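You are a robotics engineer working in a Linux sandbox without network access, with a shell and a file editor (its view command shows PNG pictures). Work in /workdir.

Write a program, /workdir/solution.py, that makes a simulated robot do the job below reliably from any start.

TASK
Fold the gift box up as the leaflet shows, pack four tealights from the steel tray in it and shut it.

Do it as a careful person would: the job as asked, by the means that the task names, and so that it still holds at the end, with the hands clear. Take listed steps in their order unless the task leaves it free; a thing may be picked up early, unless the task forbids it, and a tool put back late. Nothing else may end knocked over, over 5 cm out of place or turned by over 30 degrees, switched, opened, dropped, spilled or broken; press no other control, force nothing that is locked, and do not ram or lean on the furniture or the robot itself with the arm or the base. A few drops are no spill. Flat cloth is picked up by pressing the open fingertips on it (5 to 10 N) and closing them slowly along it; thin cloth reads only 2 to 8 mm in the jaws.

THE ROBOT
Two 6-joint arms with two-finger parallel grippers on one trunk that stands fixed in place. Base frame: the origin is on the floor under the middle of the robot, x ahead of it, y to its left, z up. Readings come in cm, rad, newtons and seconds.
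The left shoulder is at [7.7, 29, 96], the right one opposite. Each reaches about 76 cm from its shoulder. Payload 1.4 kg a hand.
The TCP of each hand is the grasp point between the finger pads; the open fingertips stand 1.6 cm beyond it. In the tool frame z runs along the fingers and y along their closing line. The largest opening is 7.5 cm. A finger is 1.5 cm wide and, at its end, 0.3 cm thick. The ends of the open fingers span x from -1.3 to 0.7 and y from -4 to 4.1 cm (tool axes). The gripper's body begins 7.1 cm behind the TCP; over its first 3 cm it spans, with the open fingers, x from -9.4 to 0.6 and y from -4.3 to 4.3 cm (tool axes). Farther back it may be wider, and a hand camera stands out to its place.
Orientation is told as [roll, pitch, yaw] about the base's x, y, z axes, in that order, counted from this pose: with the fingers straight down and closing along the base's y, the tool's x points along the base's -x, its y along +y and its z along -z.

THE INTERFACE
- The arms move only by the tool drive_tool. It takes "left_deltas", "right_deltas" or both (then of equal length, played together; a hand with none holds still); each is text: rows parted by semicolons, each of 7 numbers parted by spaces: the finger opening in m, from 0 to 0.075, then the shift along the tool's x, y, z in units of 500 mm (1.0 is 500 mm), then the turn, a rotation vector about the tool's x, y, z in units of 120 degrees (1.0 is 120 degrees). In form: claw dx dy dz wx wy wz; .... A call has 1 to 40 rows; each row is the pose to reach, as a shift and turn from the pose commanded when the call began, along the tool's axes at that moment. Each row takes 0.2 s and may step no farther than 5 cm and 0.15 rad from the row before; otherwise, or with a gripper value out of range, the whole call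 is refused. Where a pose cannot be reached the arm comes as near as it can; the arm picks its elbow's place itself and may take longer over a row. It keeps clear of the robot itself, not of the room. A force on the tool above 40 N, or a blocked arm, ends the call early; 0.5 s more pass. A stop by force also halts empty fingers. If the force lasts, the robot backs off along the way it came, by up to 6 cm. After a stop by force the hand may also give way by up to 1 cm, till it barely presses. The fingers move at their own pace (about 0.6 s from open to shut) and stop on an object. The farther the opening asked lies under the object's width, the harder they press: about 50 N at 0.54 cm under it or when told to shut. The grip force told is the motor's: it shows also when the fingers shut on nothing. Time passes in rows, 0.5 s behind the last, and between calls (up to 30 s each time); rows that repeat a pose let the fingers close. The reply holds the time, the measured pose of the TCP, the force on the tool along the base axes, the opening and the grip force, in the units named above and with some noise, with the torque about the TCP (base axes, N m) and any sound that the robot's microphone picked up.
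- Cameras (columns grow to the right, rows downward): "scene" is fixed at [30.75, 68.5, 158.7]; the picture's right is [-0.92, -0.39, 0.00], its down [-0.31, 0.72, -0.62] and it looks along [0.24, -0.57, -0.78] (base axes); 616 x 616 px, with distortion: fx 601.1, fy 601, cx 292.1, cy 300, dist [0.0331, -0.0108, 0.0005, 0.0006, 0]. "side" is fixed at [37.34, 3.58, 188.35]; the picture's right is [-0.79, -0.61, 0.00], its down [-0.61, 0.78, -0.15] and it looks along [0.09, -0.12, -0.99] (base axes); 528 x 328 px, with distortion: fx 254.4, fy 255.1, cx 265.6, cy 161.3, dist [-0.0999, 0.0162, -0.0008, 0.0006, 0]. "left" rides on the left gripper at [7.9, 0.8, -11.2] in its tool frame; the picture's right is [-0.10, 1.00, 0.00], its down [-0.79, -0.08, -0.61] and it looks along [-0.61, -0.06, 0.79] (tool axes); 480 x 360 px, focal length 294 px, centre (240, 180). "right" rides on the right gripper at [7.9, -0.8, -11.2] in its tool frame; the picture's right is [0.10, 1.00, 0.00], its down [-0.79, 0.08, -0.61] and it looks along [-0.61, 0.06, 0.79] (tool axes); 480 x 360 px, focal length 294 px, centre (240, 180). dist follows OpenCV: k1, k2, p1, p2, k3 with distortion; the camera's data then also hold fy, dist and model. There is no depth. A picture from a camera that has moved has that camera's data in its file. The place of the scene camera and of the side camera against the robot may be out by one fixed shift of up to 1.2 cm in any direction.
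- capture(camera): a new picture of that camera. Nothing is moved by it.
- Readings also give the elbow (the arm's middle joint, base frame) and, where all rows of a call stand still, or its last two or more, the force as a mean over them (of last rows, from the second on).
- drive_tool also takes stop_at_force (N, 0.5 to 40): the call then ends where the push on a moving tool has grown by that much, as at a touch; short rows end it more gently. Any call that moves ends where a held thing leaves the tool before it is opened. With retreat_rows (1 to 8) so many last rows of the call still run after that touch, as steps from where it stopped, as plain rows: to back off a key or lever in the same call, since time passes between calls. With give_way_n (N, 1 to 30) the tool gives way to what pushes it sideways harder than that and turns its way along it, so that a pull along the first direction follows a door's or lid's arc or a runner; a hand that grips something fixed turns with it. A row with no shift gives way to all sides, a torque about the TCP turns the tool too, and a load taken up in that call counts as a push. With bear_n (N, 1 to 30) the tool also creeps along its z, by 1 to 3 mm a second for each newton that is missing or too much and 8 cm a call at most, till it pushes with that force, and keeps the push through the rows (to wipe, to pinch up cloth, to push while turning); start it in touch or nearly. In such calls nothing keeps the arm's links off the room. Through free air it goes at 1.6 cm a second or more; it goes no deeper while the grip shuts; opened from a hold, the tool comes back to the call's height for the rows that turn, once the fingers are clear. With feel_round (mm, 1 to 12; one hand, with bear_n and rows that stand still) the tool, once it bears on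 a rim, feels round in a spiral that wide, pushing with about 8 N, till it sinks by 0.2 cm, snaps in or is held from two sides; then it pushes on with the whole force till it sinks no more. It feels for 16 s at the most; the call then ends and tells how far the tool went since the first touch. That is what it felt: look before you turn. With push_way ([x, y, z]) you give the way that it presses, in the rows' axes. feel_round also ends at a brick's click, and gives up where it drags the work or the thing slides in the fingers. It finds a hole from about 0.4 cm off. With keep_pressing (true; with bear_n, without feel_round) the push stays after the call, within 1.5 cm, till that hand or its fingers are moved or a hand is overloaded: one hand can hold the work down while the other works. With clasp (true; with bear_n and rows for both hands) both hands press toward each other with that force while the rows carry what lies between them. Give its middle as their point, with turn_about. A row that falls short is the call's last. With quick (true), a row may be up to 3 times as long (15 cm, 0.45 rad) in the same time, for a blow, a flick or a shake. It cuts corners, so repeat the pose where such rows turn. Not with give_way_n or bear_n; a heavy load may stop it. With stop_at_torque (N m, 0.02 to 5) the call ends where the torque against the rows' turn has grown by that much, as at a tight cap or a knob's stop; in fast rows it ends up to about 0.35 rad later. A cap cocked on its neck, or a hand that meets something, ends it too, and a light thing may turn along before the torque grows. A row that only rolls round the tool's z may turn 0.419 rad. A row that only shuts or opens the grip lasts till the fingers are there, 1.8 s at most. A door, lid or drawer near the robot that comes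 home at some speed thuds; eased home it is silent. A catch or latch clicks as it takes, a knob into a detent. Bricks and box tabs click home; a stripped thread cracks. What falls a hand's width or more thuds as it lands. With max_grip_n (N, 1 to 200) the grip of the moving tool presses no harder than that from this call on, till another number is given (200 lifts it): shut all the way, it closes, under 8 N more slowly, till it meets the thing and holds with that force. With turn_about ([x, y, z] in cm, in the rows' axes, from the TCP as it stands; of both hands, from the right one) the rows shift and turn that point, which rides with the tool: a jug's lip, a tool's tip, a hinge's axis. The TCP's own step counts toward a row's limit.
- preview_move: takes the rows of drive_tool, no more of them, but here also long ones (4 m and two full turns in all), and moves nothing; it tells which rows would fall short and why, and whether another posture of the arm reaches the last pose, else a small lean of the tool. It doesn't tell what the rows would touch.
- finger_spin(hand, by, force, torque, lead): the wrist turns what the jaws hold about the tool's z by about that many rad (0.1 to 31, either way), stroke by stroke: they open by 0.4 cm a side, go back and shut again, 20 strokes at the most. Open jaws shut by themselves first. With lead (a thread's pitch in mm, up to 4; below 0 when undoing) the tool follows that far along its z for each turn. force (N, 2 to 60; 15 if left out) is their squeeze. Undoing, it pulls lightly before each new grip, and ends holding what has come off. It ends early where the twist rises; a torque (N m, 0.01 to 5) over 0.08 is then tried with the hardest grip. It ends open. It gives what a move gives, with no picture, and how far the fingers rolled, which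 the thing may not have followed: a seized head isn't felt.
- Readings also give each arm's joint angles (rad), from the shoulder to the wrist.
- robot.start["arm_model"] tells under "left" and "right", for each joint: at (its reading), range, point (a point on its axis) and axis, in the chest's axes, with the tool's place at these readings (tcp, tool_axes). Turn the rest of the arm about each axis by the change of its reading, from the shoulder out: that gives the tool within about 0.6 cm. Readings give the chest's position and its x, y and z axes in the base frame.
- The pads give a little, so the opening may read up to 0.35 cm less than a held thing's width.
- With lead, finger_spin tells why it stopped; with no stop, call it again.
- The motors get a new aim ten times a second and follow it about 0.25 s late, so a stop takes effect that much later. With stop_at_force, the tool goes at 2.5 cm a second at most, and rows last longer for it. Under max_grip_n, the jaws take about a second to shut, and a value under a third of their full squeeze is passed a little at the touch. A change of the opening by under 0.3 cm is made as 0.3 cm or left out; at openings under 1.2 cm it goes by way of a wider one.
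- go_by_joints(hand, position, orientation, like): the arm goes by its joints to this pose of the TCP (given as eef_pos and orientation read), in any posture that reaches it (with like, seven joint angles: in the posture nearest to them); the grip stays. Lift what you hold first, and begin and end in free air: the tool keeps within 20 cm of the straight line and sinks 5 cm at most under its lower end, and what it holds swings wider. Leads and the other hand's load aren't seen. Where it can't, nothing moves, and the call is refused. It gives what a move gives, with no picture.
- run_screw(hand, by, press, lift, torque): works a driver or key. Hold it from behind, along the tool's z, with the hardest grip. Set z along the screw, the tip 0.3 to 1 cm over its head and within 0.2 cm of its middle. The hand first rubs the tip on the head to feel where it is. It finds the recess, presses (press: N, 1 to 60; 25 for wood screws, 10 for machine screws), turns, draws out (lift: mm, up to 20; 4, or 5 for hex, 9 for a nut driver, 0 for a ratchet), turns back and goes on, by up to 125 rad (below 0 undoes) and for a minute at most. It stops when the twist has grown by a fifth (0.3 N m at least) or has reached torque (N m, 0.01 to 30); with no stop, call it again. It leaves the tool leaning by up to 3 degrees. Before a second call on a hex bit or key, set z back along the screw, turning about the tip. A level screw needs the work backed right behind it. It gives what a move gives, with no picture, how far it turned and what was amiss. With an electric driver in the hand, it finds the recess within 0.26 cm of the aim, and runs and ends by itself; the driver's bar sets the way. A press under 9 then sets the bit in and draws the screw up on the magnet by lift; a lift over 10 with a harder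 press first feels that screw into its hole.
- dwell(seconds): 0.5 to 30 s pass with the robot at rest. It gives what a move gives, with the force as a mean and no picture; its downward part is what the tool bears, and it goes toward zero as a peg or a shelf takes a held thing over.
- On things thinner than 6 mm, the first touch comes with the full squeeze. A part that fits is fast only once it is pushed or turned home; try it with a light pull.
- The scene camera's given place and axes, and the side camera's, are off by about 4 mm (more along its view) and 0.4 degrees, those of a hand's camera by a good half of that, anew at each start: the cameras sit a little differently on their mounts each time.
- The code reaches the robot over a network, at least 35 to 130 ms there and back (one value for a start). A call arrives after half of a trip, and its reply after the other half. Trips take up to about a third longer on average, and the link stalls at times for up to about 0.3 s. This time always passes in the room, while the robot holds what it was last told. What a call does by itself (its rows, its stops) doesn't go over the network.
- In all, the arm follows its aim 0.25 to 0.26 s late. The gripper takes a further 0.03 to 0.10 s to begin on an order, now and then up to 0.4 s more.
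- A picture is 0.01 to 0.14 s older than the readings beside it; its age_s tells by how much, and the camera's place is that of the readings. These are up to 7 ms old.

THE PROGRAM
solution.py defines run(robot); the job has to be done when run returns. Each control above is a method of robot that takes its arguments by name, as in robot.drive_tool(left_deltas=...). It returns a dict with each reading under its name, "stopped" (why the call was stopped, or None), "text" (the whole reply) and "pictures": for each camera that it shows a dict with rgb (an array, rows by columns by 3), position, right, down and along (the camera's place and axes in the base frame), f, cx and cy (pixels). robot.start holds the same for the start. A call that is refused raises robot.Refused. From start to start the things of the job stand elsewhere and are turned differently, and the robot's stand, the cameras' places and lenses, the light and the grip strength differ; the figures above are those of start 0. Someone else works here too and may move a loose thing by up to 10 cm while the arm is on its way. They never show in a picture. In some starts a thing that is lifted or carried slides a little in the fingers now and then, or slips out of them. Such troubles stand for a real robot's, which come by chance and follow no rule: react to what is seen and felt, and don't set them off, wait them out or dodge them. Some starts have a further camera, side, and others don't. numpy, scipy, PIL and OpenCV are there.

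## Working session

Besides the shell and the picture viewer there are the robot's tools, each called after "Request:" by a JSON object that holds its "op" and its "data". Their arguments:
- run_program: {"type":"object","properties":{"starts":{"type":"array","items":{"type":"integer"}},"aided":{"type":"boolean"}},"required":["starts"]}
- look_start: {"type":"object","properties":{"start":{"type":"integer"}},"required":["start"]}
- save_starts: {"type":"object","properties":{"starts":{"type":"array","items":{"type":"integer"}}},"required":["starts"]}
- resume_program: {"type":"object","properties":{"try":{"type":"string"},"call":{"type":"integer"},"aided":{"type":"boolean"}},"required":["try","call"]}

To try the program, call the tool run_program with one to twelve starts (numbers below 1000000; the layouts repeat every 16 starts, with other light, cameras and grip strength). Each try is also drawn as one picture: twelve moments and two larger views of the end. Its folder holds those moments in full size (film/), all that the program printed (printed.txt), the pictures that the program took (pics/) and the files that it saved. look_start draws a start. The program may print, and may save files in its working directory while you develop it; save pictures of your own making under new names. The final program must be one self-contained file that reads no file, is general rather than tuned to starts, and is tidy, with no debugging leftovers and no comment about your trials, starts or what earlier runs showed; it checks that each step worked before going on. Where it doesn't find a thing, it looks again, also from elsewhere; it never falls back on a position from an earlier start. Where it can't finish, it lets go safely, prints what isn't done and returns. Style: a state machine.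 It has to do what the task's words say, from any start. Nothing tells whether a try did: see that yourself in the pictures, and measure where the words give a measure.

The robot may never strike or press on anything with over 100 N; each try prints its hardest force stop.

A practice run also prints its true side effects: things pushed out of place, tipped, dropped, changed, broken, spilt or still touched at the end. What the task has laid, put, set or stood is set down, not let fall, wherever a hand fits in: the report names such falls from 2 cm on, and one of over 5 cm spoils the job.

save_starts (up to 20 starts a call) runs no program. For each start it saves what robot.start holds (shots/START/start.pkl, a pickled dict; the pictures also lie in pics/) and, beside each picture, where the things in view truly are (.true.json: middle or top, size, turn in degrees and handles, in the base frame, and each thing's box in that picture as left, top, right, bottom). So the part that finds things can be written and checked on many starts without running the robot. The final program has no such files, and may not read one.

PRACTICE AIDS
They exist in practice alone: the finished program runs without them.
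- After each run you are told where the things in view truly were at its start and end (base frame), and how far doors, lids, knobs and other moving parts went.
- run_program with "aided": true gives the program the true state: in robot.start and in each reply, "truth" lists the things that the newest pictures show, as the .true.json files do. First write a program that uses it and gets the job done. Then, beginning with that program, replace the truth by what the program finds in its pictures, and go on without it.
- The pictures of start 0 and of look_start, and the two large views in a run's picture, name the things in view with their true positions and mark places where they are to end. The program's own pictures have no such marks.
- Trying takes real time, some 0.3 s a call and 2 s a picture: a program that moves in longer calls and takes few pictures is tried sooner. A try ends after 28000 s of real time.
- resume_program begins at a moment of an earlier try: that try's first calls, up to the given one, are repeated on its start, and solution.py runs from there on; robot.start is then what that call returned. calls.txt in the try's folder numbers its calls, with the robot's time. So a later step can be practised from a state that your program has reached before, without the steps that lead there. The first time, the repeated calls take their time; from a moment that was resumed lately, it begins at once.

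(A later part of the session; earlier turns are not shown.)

```bash
cd /workdir; cat src/d_belief.py; cat ex4.py; cat sm.py tr.sh ed.py
```

```text
# ---------------------------------------------------------------- belief

WORKSPACE = (45, 10, 74)  # the middle of the search, at the usual height of a table
# Spheres that cover the hand: x, y, z from the fingertips, and a radius.
HAND_SPHERES = np.array([
    (-0.5, 0, -1, 1.3), (-1.5, 0, -3.5, 2.5), (-2, 0, -7, 3.5), (-6.5, 0, -7, 3.5),
    (-2, 3, -9, 3), (-2, -3, -9, 3), (-7, 3, -9, 3), (-7, -3, -9, 3),
    (-4.4, 0, -13, 3.5), (-4.4, 0, -17, 3.8), (2, 0, -12.8, 1.2), (5, 0, -12.8, 1.2),
    (7.9, 0, -12.8, 2.2)])


class Belief:
    """An iterated Kalman filter over the box's place, its creases, the table's height,
    and the errors of the joint readings and of the cameras' mounts."""

    PLACE, TABLE, ANGLES = slice(0, 3), 3, slice(4, 18)
    JITTERS = slice(18, 24), slice(60, 66)  # of the hand, in each of two pictures
    OFFSETS = {"left": slice(24, 30), "right": slice(30, 36)}
    SHIFTS = {"left": slice(66, 69), "right": slice(69, 72)}
    MOUNTS = {"left": slice(36, 42), "right": slice(42, 48),
              "scene": slice(48, 54), "side": slice(54, 60)}
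    JITTER_SPREAD = [0.1] * 3 + [0.004] * 3

    def __init__(self, chains):
        self.chains = chains
        self.guesses = [{}]  # sets of angles that the last deed may have left, the likeliest first
        self.x = np.zeros(72)
        self.x[:4] = WORKSPACE[0], WORKSPACE[1], 0, WORKSPACE[2]
        spread = np.full(72, 0.002)
        spread[self.PLACE], spread[self.TABLE] = [2, 2, 0.05], 2.0
        for hand in HANDS:
            spread[self.OFFSETS[hand]], spread[self.SHIFTS[hand]] = np.radians([0.6, 0.8, 1.4, 4, 2, 3]), 10
            spread[self.MOUNTS[hand]] = [0.2, 0.2, 0.3] + [0.005] * 3
        for name in ("scene", "side"):
            spread[self.MOUNTS[name]] = [0.8, 0.8, 1.0] + [0.007] * 3
        self.cov = np.diag(spread ** 2)
        # Whatever the joints' offsets, the fingertips' place is nearly right straight ahead of the shoulder.
        for hand, chain in chains.items():
            jacobian = np.zeros((3, len(self.x)))
            jacobian[:, self.OFFSETS[hand]] = chain.jacobian(np.radians([0, 25, 105, 50, 90, 0]))[:3]
            jacobian[:, self.SHIFTS[hand]] = np.eye(3)
            self.measure(jacobian, np.zeros(3), 0.4)

    # -- what is believed

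    @property
    def table(self):
        return self.x[self.TABLE]

    @property
    def box(self):
        return pose(rotation([0, 0, self.x[2]]), [self.x[0], self.x[1], self.table])

    @property
    def angles(self):
        return dict(zip(HINGES, np.degrees(self.x[self.ANGLES])))

    def poses(self):
        return panel_poses(self.box, self.angles)

    def doubt(self, hinge):
        i = self.ANGLES.start + HINGES.index(hinge)
        return np.degrees(np.sqrt(self.cov[i, i]))

    def offsets(self, hand):
        return self.x[self.OFFSETS[hand]]

    def arm_shift(self, hand):
        return self.x[self.SHIFTS[hand]]

    def true_tip(self, hand, joints):
        return shift(*self.arm_shift(hand)) @ self.chains[hand].tip(joints + self.offsets(hand))

    def arm_spheres(self, hand, joints):
        """Centres and radii of spheres that cover an arm, from the fingertips to the shoulder."""
        tip, points, _ = self.chains[hand].forward(joints + self.offsets(hand))
        links = [a + (b - a) * share for a, b in zip(points[1:4], points[2:5])
                 for share in np.linspace(0, 1, 6)]
        return (np.vstack([apply(tip, HAND_SPHERES[:, :3]), links]) + self.arm_shift(hand),
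                np.r_[HAND_SPHERES[:, 3], np.full(len(links), 4.5)])

    def camera(self, view):
        """The camera's pose, and how each unknown would move it."""
        twists = np.zeros((len(self.x), 6))
        mount, jitter = self.x[self.MOUNTS[view.name]], self.x[self.JITTERS[view.slot]]
        camera = view.told @ pose(rotation(mount[3:]), mount[:3])
        if view.name in HANDS:
            chain, q = self.chains[view.name], view.joints[view.name]
            _, points, axes = chain.forward(q + self.offsets(view.name))
            tip = self.true_tip(view.name, q)
            camera = tip @ pose(rotation(jitter[3:]), jitter[:3]) @ inverse(chain.tip(q)) @ camera
            twists[self.OFFSETS[view.name]] = np.c_[np.cross(points + self.arm_shift(view.name), axes), axes]
            twists[self.SHIFTS[view.name]] = np.eye(3, 6)
            twists[self.JITTERS[view.slot]] = twists_at(tip[:3, :3], tip[:3, 3])
        twists[self.MOUNTS[view.name]] = twists_at(camera[:3, :3], camera[:3, 3])
        return camera, twists

    # -- what is expected after a deed

    def reset(self, index, value, spread):
        self.x[index] = value
        self.cov[index, :] = self.cov[:, index] = 0
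        index = np.arange(len(self.x))[index]
        self.cov[index, index] = np.square(spread)

    def expect_angle(self, hinge, degrees, spread):
        self.reset(self.ANGLES.start + HINGES.index(hinge), np.radians(degrees), np.radians(spread))

    def expect_fold(self, hinge, *likely):
        self.guesses = [{hinge: degrees} for degrees in (*likely, 0, 25, 50, 75, 100)]
        self.expect_shift(0.6, 2)

    def loosen(self, degrees, *hinges):
        for hinge in hinges:
            i = self.ANGLES.start + HINGES.index(hinge)
            self.cov[i, i] += np.radians(degrees) ** 2

    def expect_shift(self, spread, degrees):
        self.cov[:3, :3] += np.diag([spread, spread, np.radians(degrees)]) ** 2

    def expect_box(self, box, spread, degrees):
        self.x[self.PLACE] = box[0, 3], box[1, 3], np.arctan2(box[1, 0], box[0, 0])
        self.expect_shift(spread, degrees)

    # -- what is measured

    def measure(self, jacobian, residual, noise):
        jacobian = np.atleast_2d(jacobian)
        total = jacobian @ self.cov @ jacobian.T + noise ** 2 * np.eye(len(jacobian))
        gain = np.linalg.solve(total, jacobian @ self.cov).T
        self.x += gain @ np.atleast_1d(residual)
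        self.cov -= gain @ jacobian @ self.cov
        self.cov = (self.cov + self.cov.T) / 2

    def see_fingertips(self, view):
        """The hand's own fingertips show how its camera sits."""
        half = view.gaps[view.name] / 2
        for y in ([0.0] if half < 0.05 else [-half - 0.17, half + 0.17] if half > 2 else []):
            tip = self.chains[view.name].tip(view.joints[view.name])
            corner = apply(tip, [0.62, y, -0.1])
            mount = self.x[self.MOUNTS[view.name]]

            def pixel(m):
                return view.project(view.told @ pose(rotation(m[3:]), m[:3]), corner)

            found = view.find_fingertip(pixel(mount))
            if found is not None:
                jacobian = np.zeros((2, len(self.x)))
                jacobian[:, self.MOUNTS[view.name]] = np.transpose(
                    [(pixel(mount + 1e-3 * e) - pixel(mount)) / 1e-3 for e in np.eye(6)])
                self.measure(jacobian, found - pixel(mount), 1.5)

    def hidden(self, view, camera, points):
        """Which points lie behind an arm that does not carry the camera."""
        hidden = np.zeros(points.shape[:-1], bool)
        sight = points - camera[:3, 3]
        for hand in HANDS:
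            if hand == view.name:
                continue
            centres, radii = self.arm_spheres(hand, view.joints[hand])
            centres = centres - camera[:3, 3]
            for centre, radius in zip(centres, radii):
                share = np.clip((sight @ centre) / (sight ** 2).sum(-1), 0, 1)
                hidden |= ((sight * share[..., None] - centre) ** 2).sum(-1) < radius ** 2
        return hidden

    def edge_rows(self, view):
        """The edges that should show, with how each unknown would move them in the picture."""
        camera, camera_twists = self.camera(view)
        poses = self.poses()
        edges = view.card_edges(camera, poses)
        clear = ~self.hidden(view, camera, edges[0])
        points, pixels, normals, index, kinds, scales = (a[clear] for a in edges)
        slope = np.stack([((view.project(camera, points + 0.01 * e) - pixels) * normals).sum(1)
                          for e in np.eye(3)], 1) / 0.01
        lever = np.c_[slope, np.cross(points, slope)]
        jacobian = -lever @ camera_twists.T
        jacobian[:, :4] = lever @ twists_at(np.eye(3), self.box[:3, 3])[[0, 1, 5, 2]].T
        axes = np.array([poses[h][:3, :3] @ PANELS[h].axis for h in HINGES])
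        pivots = np.array([apply(poses[h], PANELS[h].pivot) for h in HINGES])
        jacobian[:, self.ANGLES] = lever @ np.c_[np.cross(pivots, axes), axes].T * MOVES_WITH[index]
        noise = np.hypot(1.0, 0.15 * scales) * np.choose(kinds, (1, 1.5, 1, 1.5))
        return (pixels, normals, kinds, scales), index, jacobian, noise

    def edge_misses(self, view, widest):
        """How far off those edges are found, searching as widely as their doubt calls for."""
        edges, index, jacobian, noise = self.edge_rows(view)
        if len(index) < 6:
            return None
        spread = 3 * np.sqrt(((jacobian @ self.cov) * jacobian).sum(1))
        reach = int(np.clip(np.percentile(spread, 90), 4, widest))
        offsets, found = view.find_edges(*edges, reach)
        found &= np.abs(offsets) < spread + 3
        return offsets, found, np.minimum(spread + 3, reach), noise, jacobian, index, edges[2]

    def fit(self, views):
        """Fit the card's edges in some pictures. Returns, per panel, the edge points that agree
        with the fit and those that a right fit would find."""
        for jitter in self.JITTERS:
            self.reset(jitter, 0, self.JITTER_SPREAD)
        prior, information = self.x.copy(), np.linalg.inv(self.cov)
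        for widest in (45, 32, 22, 15, 10, 7, 5, 4):
            parts = [part for part in (self.edge_misses(view, widest) for view in views) if part]
            if not parts:
                self.x = prior
                return np.zeros((2, len(NAMES)))
            offsets, found, width, noise, jacobian, index, kinds = map(np.concatenate, zip(*parts))
            step = np.zeros(len(prior))
            for share in (1, 0.6, 0.4, 0.3):
                miss = offsets - jacobian @ step
                weight = (found / (1 + (miss / (share * width)) ** 2) ** 2
                          / np.maximum(noise, width / 3) ** 2)
                cov = np.linalg.inv(information + jacobian.T @ (jacobian * weight[:, None]))
                step = cov @ (jacobian.T @ (weight * offsets) - information @ (self.x - prior))
            self.x += step
        self.cov = (cov + cov.T) / 2
        agree = found & (np.abs(offsets - jacobian @ step) < 0.6 * noise + 0.6)
        return (np.bincount(index, agree, len(NAMES)),
                np.bincount(index, np.choose(kinds, (0.85, 0.35, 0.85, 0.5)), len(NAMES)))

    def cover(self, view):
        """How much card less how much bare table the picture shows where the box should be."""
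        camera = self.camera(view)[0]
        rows, columns = np.mgrid[3:view.rgb.shape[0]:6, 3:view.rgb.shape[1]:6]
        rays = view.rays(camera, np.c_[columns.ravel(), rows.ravel()])
        index, depth = first_hits(self.poses(), camera[:3, 3], rays)
        met = index >= 0
        clear = ~self.hidden(view, camera, camera[:3, 3] + rays[met] * depth[met, None])
        return view.card_or_table(view.tones[rows, columns].reshape(-1, 3)[met][clear]).sum()

    def search(self, views, reach, turn):
        """Where the box's silhouette fits the pictures best, within that reach and turn."""
        box, poses, pairs = self.box, self.poses(), []
        grid = level_grid(box[:2, 3], 40 + reach, self.table)
        for view in views:
            camera = self.camera(view)[0]
            tones, shown = view.chart(camera, grid)
            shown[shown] = ~self.hidden(view, camera, grid[shown])
            chart = view.card_or_table(tones) * shown
            rays = [apply(poses[name], panel.corners) - camera[:3, 3] for name, panel in PANELS.items()]
            inside = stencil([camera[:2, 3] - box[:2, 3] + ray[:, :2] * (self.table - camera[2, 3])
                              / np.minimum(ray[:, 2:], -1) for ray in rays], 40)
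            around = cv2.dilate(inside, np.ones((13, 13), np.uint8)) - inside
            pairs.append((chart, inside - 2 * around))
        offset, turned, _ = best_match(pairs, np.arange(-turn, turn + 1, 4))
        return pose(rz(turned) @ box[:3, :3], box[:3, 3] + [*offset, 0])

    def see(self, *views):
        """Take in pictures, fitting them from one guess after the other until one convinces.
        Returns whether the box was recognised; if not, they change nothing."""
        for slot, view in enumerate(views):
            view.slot = slot
            if view.name in HANDS:
                self.see_fingertips(view)
        prior, fits = (self.x, self.cov), []
        for moved, guess in product((False, True), self.guesses):
            self.x, self.cov = prior[0].copy(), prior[1].copy()
            for hinge, degrees in guess.items():
                self.expect_angle(hinge, degrees, 8)
            if moved:
                self.expect_box(self.search(views, 14, 28), 1.0, 3)
            agree, due = self.fit(views)
            doubtful = MOVES_WITH[:, [HINGES.index(hinge) for hinge in guess]].any(1)
            share = agree.sum() / max(due.sum(), 25)
            score = agree.sum() - 0.6 * due.sum() + 0.2 * sum(map(self.cover, views)) - 8 * moved
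            fits.append((score, share, self.x, self.cov))
            if share > 0.85 and agree[doubtful].sum() >= 0.8 * due[doubtful].sum():
                break
        _, share, self.x, self.cov = max(fits, key=lambda fit: fit[0])
        if share < 0.6:
            self.x, self.cov = prior
        elif all(self.doubt(hinge) < 6 for hinge in list(self.guesses[0])[:1]):
            self.guesses = [{}]
        return share >= 0.6
from ex3 import *
def nick2(job,cut,length,bias=0.35,P1=15,reaim=3,P2=19,e1=0.35,e2=0.7,top=16,L=3.5,gap0=None,tilt0=-2):
    arm=cut.arm; H=arm.hand; outside=-length-0.6; spy=job.robot; log=[]
    def W(): 
        w=cut.where(INNER); log.append('th%.0f l%.1f in%.2f g%.2f N%.0f'%(sum(spy.now()[h] for h in ([cut.hinge] if cut.hinge!='rim' else ['rim','inner'])),cut.lean,w[0],arm.opening,arm.squeeze))
    def level(o): return cut.stop((outside-np.interp(o,(length,length+1.2),(bias,0)),-0.3),L,OUTER,7.5,(0,-P1),0.5,o,0)
    def tilted(t,less): return cut.stop(foot,-t,INNER,gap,(0,-P2),0.5,gap-less)
    job.move(H,cut.stop((outside,1),L,OUTER,7.5,speed=2)); job.settle(H,0.2)
    try:
        job.move(H,cut.stop((outside,-0.3),L,OUTER,7.5,speed=0.8),*[level(o) for o in np.linspace(7.5,length,12)],level(length),max_grip_n=35); W()
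        if reaim:
            mid=cut.where(MIDDLE); job.move(H,*[cut.stop(mid,L,MIDDLE,length,(0,-P1),0.5)]*reaim); W()
        foot,gap=cut.where(INNER),arm.opening
        job.move(H,tilted(tilt0,e1),tilted(4,e1),tilted(12,e2),tilted(top,e2)); W()
    except Stopped as e: log.append('STOP '+str(e)[11:18]+('F' if 'force' in str(e) else 'B'))
    th=spy.now()[cut.hinge]; job.release(cut); return th,' | '.join(log)
def bench(robot,variants,rounds=3):
    job=begin(robot); job.find_things(); job.parked.add('right')
    cut=min((Section(job.arms['left'],h,a) for h in SIDES for a in (-4,0,4)),key=lambda c:c.awkwardness+0.05*abs(c.along))
    job.approach('left',cut.stop((2,14)).tip,7.5); job.look('left'); job.look('left',cut.stop((-3.5,8.5)))
    for r in range(rounds):
        for name,v in variants.items():
            th,log=nick2(job,cut,WALL,**v); print('R',name,'OK' if th>6 else 'no',log,'rest %.0f'%job.robot.now()[cut.hinge])
            job.belief.expect_shift(0.6,2); job.belief.loosen(2,cut.hinge); job.look('left')
"""Short summary of runs: sm.py RUN [starts]"""
import sys,glob,re
for d in sorted(glob.glob('/workdir/runs/%s_start*'%sys.argv[1]),key=lambda d:int(d.split('start')[1])):
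    if sys.argv[2:] and d.split('start')[1] not in sys.argv[2:]: continue
    print('##',d.split('/')[-1]); line=''
    for l in open(d+'/log.txt'):
        l=l.strip()
        if l.startswith('=='):
            m=re.match(r'== (\w+) \(call (\d+)',l)
            if line.count(' ')>1: print(line)
            line='%s@%s'%(m[1].replace('raise_','').replace('fold_',''),m[2])
        elif l.startswith('TROUBLE'): line+=' !!'+re.sub(r'stopped in row (\d+) \(\w+ hand\): (.{0,40}).* in ',r'r\1 \2 in ',l[8:]).replace('the ','')[:110]
        elif l.startswith('END'): print(line); line=''; print(' ',' '.join(l.split()[:8]))
        elif l.startswith('[') and '|' in l and 'survey' not in l:
            a=[re.sub(r'~\d+','',w) for w in l.split('|')[1].split()]; n=l.split(']')[0][1:]
            if a or 'LOST' in l: line+=' %s:%s%s'%(n,','.join(a),'LOST' if 'LOST' in l else '')
        elif '!!' in l and 'held thing' not in l: line+=' %s!%s'%(l.split(']')[0][1:],'F' if 'force' in l else 'B' if 'blocked' in l else 'S' if 'short' in l else 'click' if 'click' in l else '?')
        elif l.startswith(('Traceback','ENOUGH')) or 'Error' in l: line+=' '+l[:80]
    if line: print(line)
#!/bin/bash
# tr.sh run_dir from to [grep -v pattern]
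awk -v a=$2 -v b=$3 '{n=substr($1,2)+0; if(n>=a&&n<=b) print}' /workdir/runs/$1/trace.txt | grep -vE "${4:-settle|go_by}" | sed 's/^\[\([0-9]*\)\] [0-9]* /\1 /; s/ | *$//' | cut -c1-150
def sub(path,old,new,count=1):
    path='/workdir/'+(path if '.' in path else 'src/'+{'a':'a_geometry','b':'b_box','c':'c_pictures','d':'d_belief','e':'e_arms','f':'f_folding','g':'g_packing','h':'h_job'}[path]+'.py')
    s=open(path).read(); assert old in s,(path,old[:80]); open(path,'w').write(s.replace(old,new,count))
def swap(path,start,end,new):
    path='/workdir/'+(path if '.' in path else 'src/'+{'a':'a_geometry','b':'b_box','c':'c_pictures','d':'d_belief','e':'e_arms','f':'f_folding','g':'g_packing','h':'h_job'}[path]+'.py')
    s=open(path).read(); a=s.index(start); b=len(s) if end is None else s.index(end,a+1); open(path,'w').write(s[:a]+new+s[b:])
```

```bash
cd /workdir; cat src/g_packing.py; cat solution.py
```

```text
    # -- the lid

    def back_angles(self):
        angles = self.belief.angles
        return angles["back"], angles["lid"]

    def expect_back(self, *pairs):
        self.belief.guesses = [{"back": back, "lid": lid} for back, lid in pairs]
        self.belief.expect_shift(0.6, 2)

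    def lid_section(self, hand):
        return Section(self.arms[hand], "back", samples=[(-8, 0), (-8, 30), (3, 30)])

    def stop_front(self, hand):
        """Stand shut fingers before the front wall, so that the box cannot slide that way."""
        cut = Section(self.arms[hand], "front", samples=[(0, 18), (0, 35)])
        self.approach(hand, cut.stop((-3, 12), 10).tip, 0)
        self.look(hand)
        self.move(hand, cut.stop((-2.5, 8), 35), cut.stop((-2, 3), 35), cut.stop((-0.6, 3), 35, speed=1))
        self.holding.add(hand)
        return cut

    def lift_by_wing(self, hand):
        """Lift the lid by a wing, so that its end stays off the table."""
        belief = self.belief
        cut = min((Section(self.arms[hand], hinge, 24, [(0, 0)]) for hinge in ("wing+", "wing-")),
                  key=lambda cut: cut.awkwardness)

        def stop(lift, gap=0):
            wing = panel_poses(belief.box, {**belief.angles, "back": 0.8 * lift, "lid": 0.2 * lift})[cut.hinge]
            point = apply(wing, (side_of(cut.hinge) * (PANELS["wing+"].pivot[0] + 1.9), 24, CARD / 2))
            upright = cut.stop((0, 0), 90 - belief.angles[cut.hinge]).tip[:3, :3]
            return Stop(pose(rotation(belief.box[:3, 0] * np.radians(0.67 * lift)) @ upright, point), gap, speed=2)

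        self.approach(hand, backed_off(stop(0), 9).tip, 4)
        self.look(hand)
        self.expect_back((12, 0), (0, 0), (25, 3))
        self.move(hand, backed_off(stop(0, 4), 7), backed_off(stop(0, 4), 4), stop(0, 4))
        self.settle(hand)
        self.grip(hand, 0, 12)
        self.move(hand, *[stop(lift) for lift in (10, 20, 30, 40)])
        self.move(hand, stop(52), stop(65))
        self.wait(2)
        self.move(hand, *[stop(lift) for lift in (52, 40, 28)])
        self.grip(hand, 4, 12)
        self.move(hand, backed_off(stop(28, 4), 6))
        self.approach(hand, self.lid_section(hand).stop((-19, 19), 10).tip, 7.5)
        self.look(hand)

    def sweep_lid(self, hand):
        """Slide a finger under the lid's end and sweep the back wall upright."""
        cut = self.lid_section(hand)
        self.approach(hand, cut.stop((-19, 19), 10).tip, 7.5)
        self.look(hand)
        back, lid = self.back_angles()
        x, z = on_lid(back, lid, LID)
        low = max(0.5, z - 2.5)
        self.expect_back((45, 10), (back, lid), (30, 5), (55, 20), (60, 40))
        self.move(hand, *[cut.stop(point, 50, OUTER, 7.5, speed=speed) for point, speed in (
            ((x - 4, z + 7), 3), ((x - 2.5, low), 1.5), ((x + 2, low), 1.5))])
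        way = ((back + 10, 8, 50, 14.3), (max(back + 15, 35), 11, 50, 14), (55, 12, 50, 13.8),
               (75, 14, 48, 13.5), (88, 24, 45, 13.2), (90, 36, 42, 13))
        self.move(hand, *[cut.stop(on_lid(b, l, along), lean, OUTER, 7.5, 0.5 * heading(b + l + 90), 2)
                          for b, l, lean, along in way])
        self.wait(1.5)
        self.move(hand, cut.stop(on_lid(80, 22, 13), 45, OUTER, 7.5, speed=2),
                  cut.stop(on_lid(55, 15, 13.5), 48, OUTER, 7.5, speed=2),
                  cut.stop(on_lid(55, 15, 13.5) + [-11, 2], 50, OUTER, 7.5))
        self.look(hand)

    def close_lid(self, hand, front):
        """One hand, astride the back corner, brings the lid down. The other, which waits in the
        section `front`, folds the flap in and stays at the rim as a shoehorn for it."""
        belief, helper, cut = self.belief, front.arm.hand, self.lid_section(hand)

        def astride(back, lid, push=0.0, speed=1.5, off=0.0):
            lean = np.interp(back + lid, (65, 90, 120, 157, 180), (50, 42, 38, 34, 14))
            inward = heading(back + lid + 90)
            off += CARD / 2 + 0.35 * max(0, inward @ [cos(lean), sin(lean)])
            point = on_lid(back, lid, np.interp(back + lid, (157, 180), (6.3, 6.9)), off)
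            return cut.stop(point, lean, INNER, 7.5, push * inward, speed)

        def at_flap(lid, flap, offset, push=0.0, speed=1.2):
            x, z = on_panels([90, lid, flap], [WALL, LID, FLAP], 0)
            return front.stop(np.array([2 * HALF_LENGTH - x, z]) - offset, 18, force=(push, 0), speed=speed)

        def at_rim(x, z, push=0.0):
            return front.stop((x, z), 22, force=(push, 0), speed=0.8)

        back, lid = self.back_angles()
        upright = max(lid + 10, 25)
        self.parked.discard(hand)
        self.move(hand, cut.stop((-24, 14), 45, gap=7.5))
        self.expect_back((50, 50), (45, 15), (65, 55), (55, 30), (90, 90), (80, 75))
        self.move(hand, astride(back, lid, speed=2.5, off=3), astride(back, lid, off=0.5),
                  astride((back + 90) / 2, (lid + upright) / 2, 1), astride(90, upright, 1))
        self.move(hand, *[astride(90, fold, 2) for fold in np.linspace(upright, 67, 4)[1:]])
        self.settle(hand)
        self.move(helper, front.stop((-3, 3), 35), front.stop((-4, 8.5), 18))
        self.settle(helper)
        belief.guesses = [{"lid": fold} for fold in (64, 54, 74)]
        belief.expect_angle("back", 90, 1)
        belief.loosen(3, "flap")
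        self.look(helper)
        lid, flap = belief.angles["lid"], belief.angles["flap"]
        self.expect_back((90, 92), (50, 55), (80, 75), (65, 55), (90, 80), (45, 25))
        belief.expect_angle("flap", 70, 12)
        self.move(helper, at_flap(lid, flap, (1.3, 1.1)), at_flap(lid, flap, (0.3, 1.0), 1),
                  *[at_flap(lid, fold, (0.3, 1.0), 3) for fold in np.linspace(flap, 100, 4)[1:]])
        self.move_both({hand: [astride(90, 72, 4, 0.5)], helper: [at_flap(69, 103, (0.3, 1.0), 4, 0.8)]})
        self.move_both({hand: [astride(90, 79, 6, 0.5)], helper: [at_rim(1.3, 5.0, 4)]})
        self.move(hand, astride(90, 88, 13, 0.5))
        self.wait(1)
        self.move_both({hand: [astride(90, 90, 10, 0.5)], helper: [at_rim(0.4, 6.0), at_rim(-2.5, 6.2)]})
        self.wait(1.5)
        self.move(hand, astride(90, 90), astride(90, 90, off=2.5),
                  cut.stop((-3, 14), 25, gap=7.5), cut.stop((-16, 22), 15, gap=7.5))
        self.move(helper, front.stop((-5, 12), 18))
        self.holding.discard(helper)
        self.look(helper)

    def push_box(self, hand, distance):
        """Push the shut box to the robot's left, with two fingers on its wall."""
        belief = self.belief

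        def stop(travel, height, speed=2.5):
            yaw = azimuth(belief.box[:3, 1] * np.sign(belief.box[1, 1]))
            point = belief.box[:3, 3] + rz(yaw) @ [travel - HALF_LENGTH - 1.3, 0, height]
            return Stop(pose(attitude(yaw, 25), point), 7.5, speed=speed)

        self.approach(hand, stop(-3, 13).tip, 7.5)
        self.look(hand)
        goal = shift(*(stop(distance, 0).tip - stop(0, 0).tip)[:2, 3]) @ belief.box
        self.move(hand, stop(-2, 9), stop(-2, 2.8), stop(distance, 2.8, 1), stop(distance - 2, 2.8),
                  stop(distance - 3, 13))
        belief.expect_box(goal, 1.0, 4)
        self.look(hand)

    # -- the tray and the tealights

    def tealights(self, view, height=None):
        self.belief.see_fingertips(view)
        height = self.belief.table + WAX if height is None else height
        return view.find_tealights(self.belief.camera(view)[0], height)

    def see_tray(self, hand):
        """Whether the tray shows in the hand's camera, near where it is believed to be."""
        view = self.view(hand)
        self.belief.see_fingertips(view)
        found = find_tray(view, self.belief.camera(view)[0], self.tray, self.belief.table)
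        if found is not None:
            self.tray = found
        return found is not None

    def locate_tray(self, hand):
        """Look at the tray from above, if need be from several sides."""
        for aside in ((0, 0, 0), (0, 8, 0), (0, -8, 0), (-7, 0, 0)):
            self.approach(hand, self.arms[hand].viewpoint(self.tray[:3, 3] + aside, 40), 0)
            if self.see_tray(hand):
                return
        raise Failed("the tray is not to be seen")

    def slide_tray(self, hand, goal):
        """Take the tray by the middle of one side of its rim and slide it to a place."""
        arm, tray = self.arms[hand], self.tray
        grasps = [pose(rz(side)) @ pose(attitude(fin, lean), (TRAY_HALF - 0.3, 0, 0))
                  for side, fin, lean in product((0, 90, 180, 270), (90, -90), (0, 15, 30))]
        grasp = min(grasps, key=lambda grasp: arm.awkwardness(tray @ grasp, goal @ grasp) + 3 * grasp[2, 2])
        self.approach(hand, tray @ grasp @ shift(3, 0, -15), 0)
        if not self.see_tray(hand) or apart(self.tray, tray)[0] > 3:
            raise Failed("the tray is not where it was")
        start = Stop(self.tray @ grasp, 4.5, speed=1)
        self.move(hand, backed_off(start, 8), backed_off(start, 3))
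        self.settle(hand)
        self.move(hand, start, raised(start, -1.5, 1))
        level = shift(z=arm.tip[2, 3] + 0.2 - start.tip[2, 3])
        start, end = Stop(level @ start.tip, 4.5), Stop(level @ goal @ grasp, 0, speed=2)
        self.move(hand, start)
        self.grip(hand, 0)
        if not 0.07 < arm.opening < 0.9:
            raise Failed("the tray's rim is not between the fingers")
        if self.tray_home is None:
            self.tray_home = self.tray
        try:
            self.move(hand, end)
            self.settle(hand)
        finally:
            self.tray = inverse(level) @ arm.tip @ inverse(grasp)
        self.grip(hand, 3.5)
        self.move(hand, backed_off(Stop(end.tip), 10))

    def holds_tealight(self, hand):
        arm = self.arms[hand]
        return arm.gap == 0 and 1.5 < arm.opening < 5.6 and arm.squeeze > 3

    def over(self, hand, point, height, gap, speed=2.5):
        return Stop(self.arms[hand].reaching(np.r_[point[:2], self.belief.table + height], 28), gap, speed=speed)

    def take_tealight(self, hand, light):
        for _ in range(3):
            self.move(hand, backed_off(self.over(hand, light, 1, 7), 11, 3.5))
            seen = self.tealights(self.view(hand))
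            if not seen:
                raise Failed("the tealight is not where it was")
            nearest = min(seen, key=lambda point: np.linalg.norm(point - light))
            moved, light = np.linalg.norm(nearest - light) > 2.5, nearest
            if not moved:
                break
        self.move(hand, backed_off(self.over(hand, light, 1, 7), 2.8), self.over(hand, light, 0.8, 7, 1.2))
        self.settle(hand)
        self.grip(hand, 0, 12)
        if not self.holds_tealight(hand):
            raise Failed("the fingers have missed the tealight")

    def set_tealight(self, hand, place):
        """Carry the tealight just over the walls and stand it at a place on the box's floor."""
        arm, belief, height = self.arms[hand], self.belief, 8.0
        self.move(hand, self.over(hand, arm.tip[:3, 3], height, 0),
                  self.over(hand, apply(belief.box, place), height, 0, 3), through=False)
        view = self.look(hand)
        offsets = [point - arm.tip[:3, 3] for point in self.tealights(view, arm.tip[2, 3] + 1.3)]
        offset = min(offsets + [np.full(3, 9.0)], key=np.linalg.norm)
        point = apply(belief.box, place) - offset * (np.linalg.norm(offset[:2]) < 2)
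        self.move(hand, self.over(hand, point, 6.8, 0), self.over(hand, point, 3.4, 0), through=False)
        self.settle(hand)
        self.move(hand, self.over(hand, point, 0.55, 0, 1), through=False)
        if arm.tip[2, 3] > belief.table + 2.6:
            raise Failed("something is under the tealight")
        self.grip(hand, 6.2)
        self.move(hand, self.over(hand, point, 11, 6.2))
import sys; sys.path.insert(0,'/workdir')
from ex5 import *
def run(robot):
    job,_=restore('/workdir/runs/081_start2/cp/225_roll_front_wall.pkl',robot)
    tuck(job,job.front_hand,drag)
```

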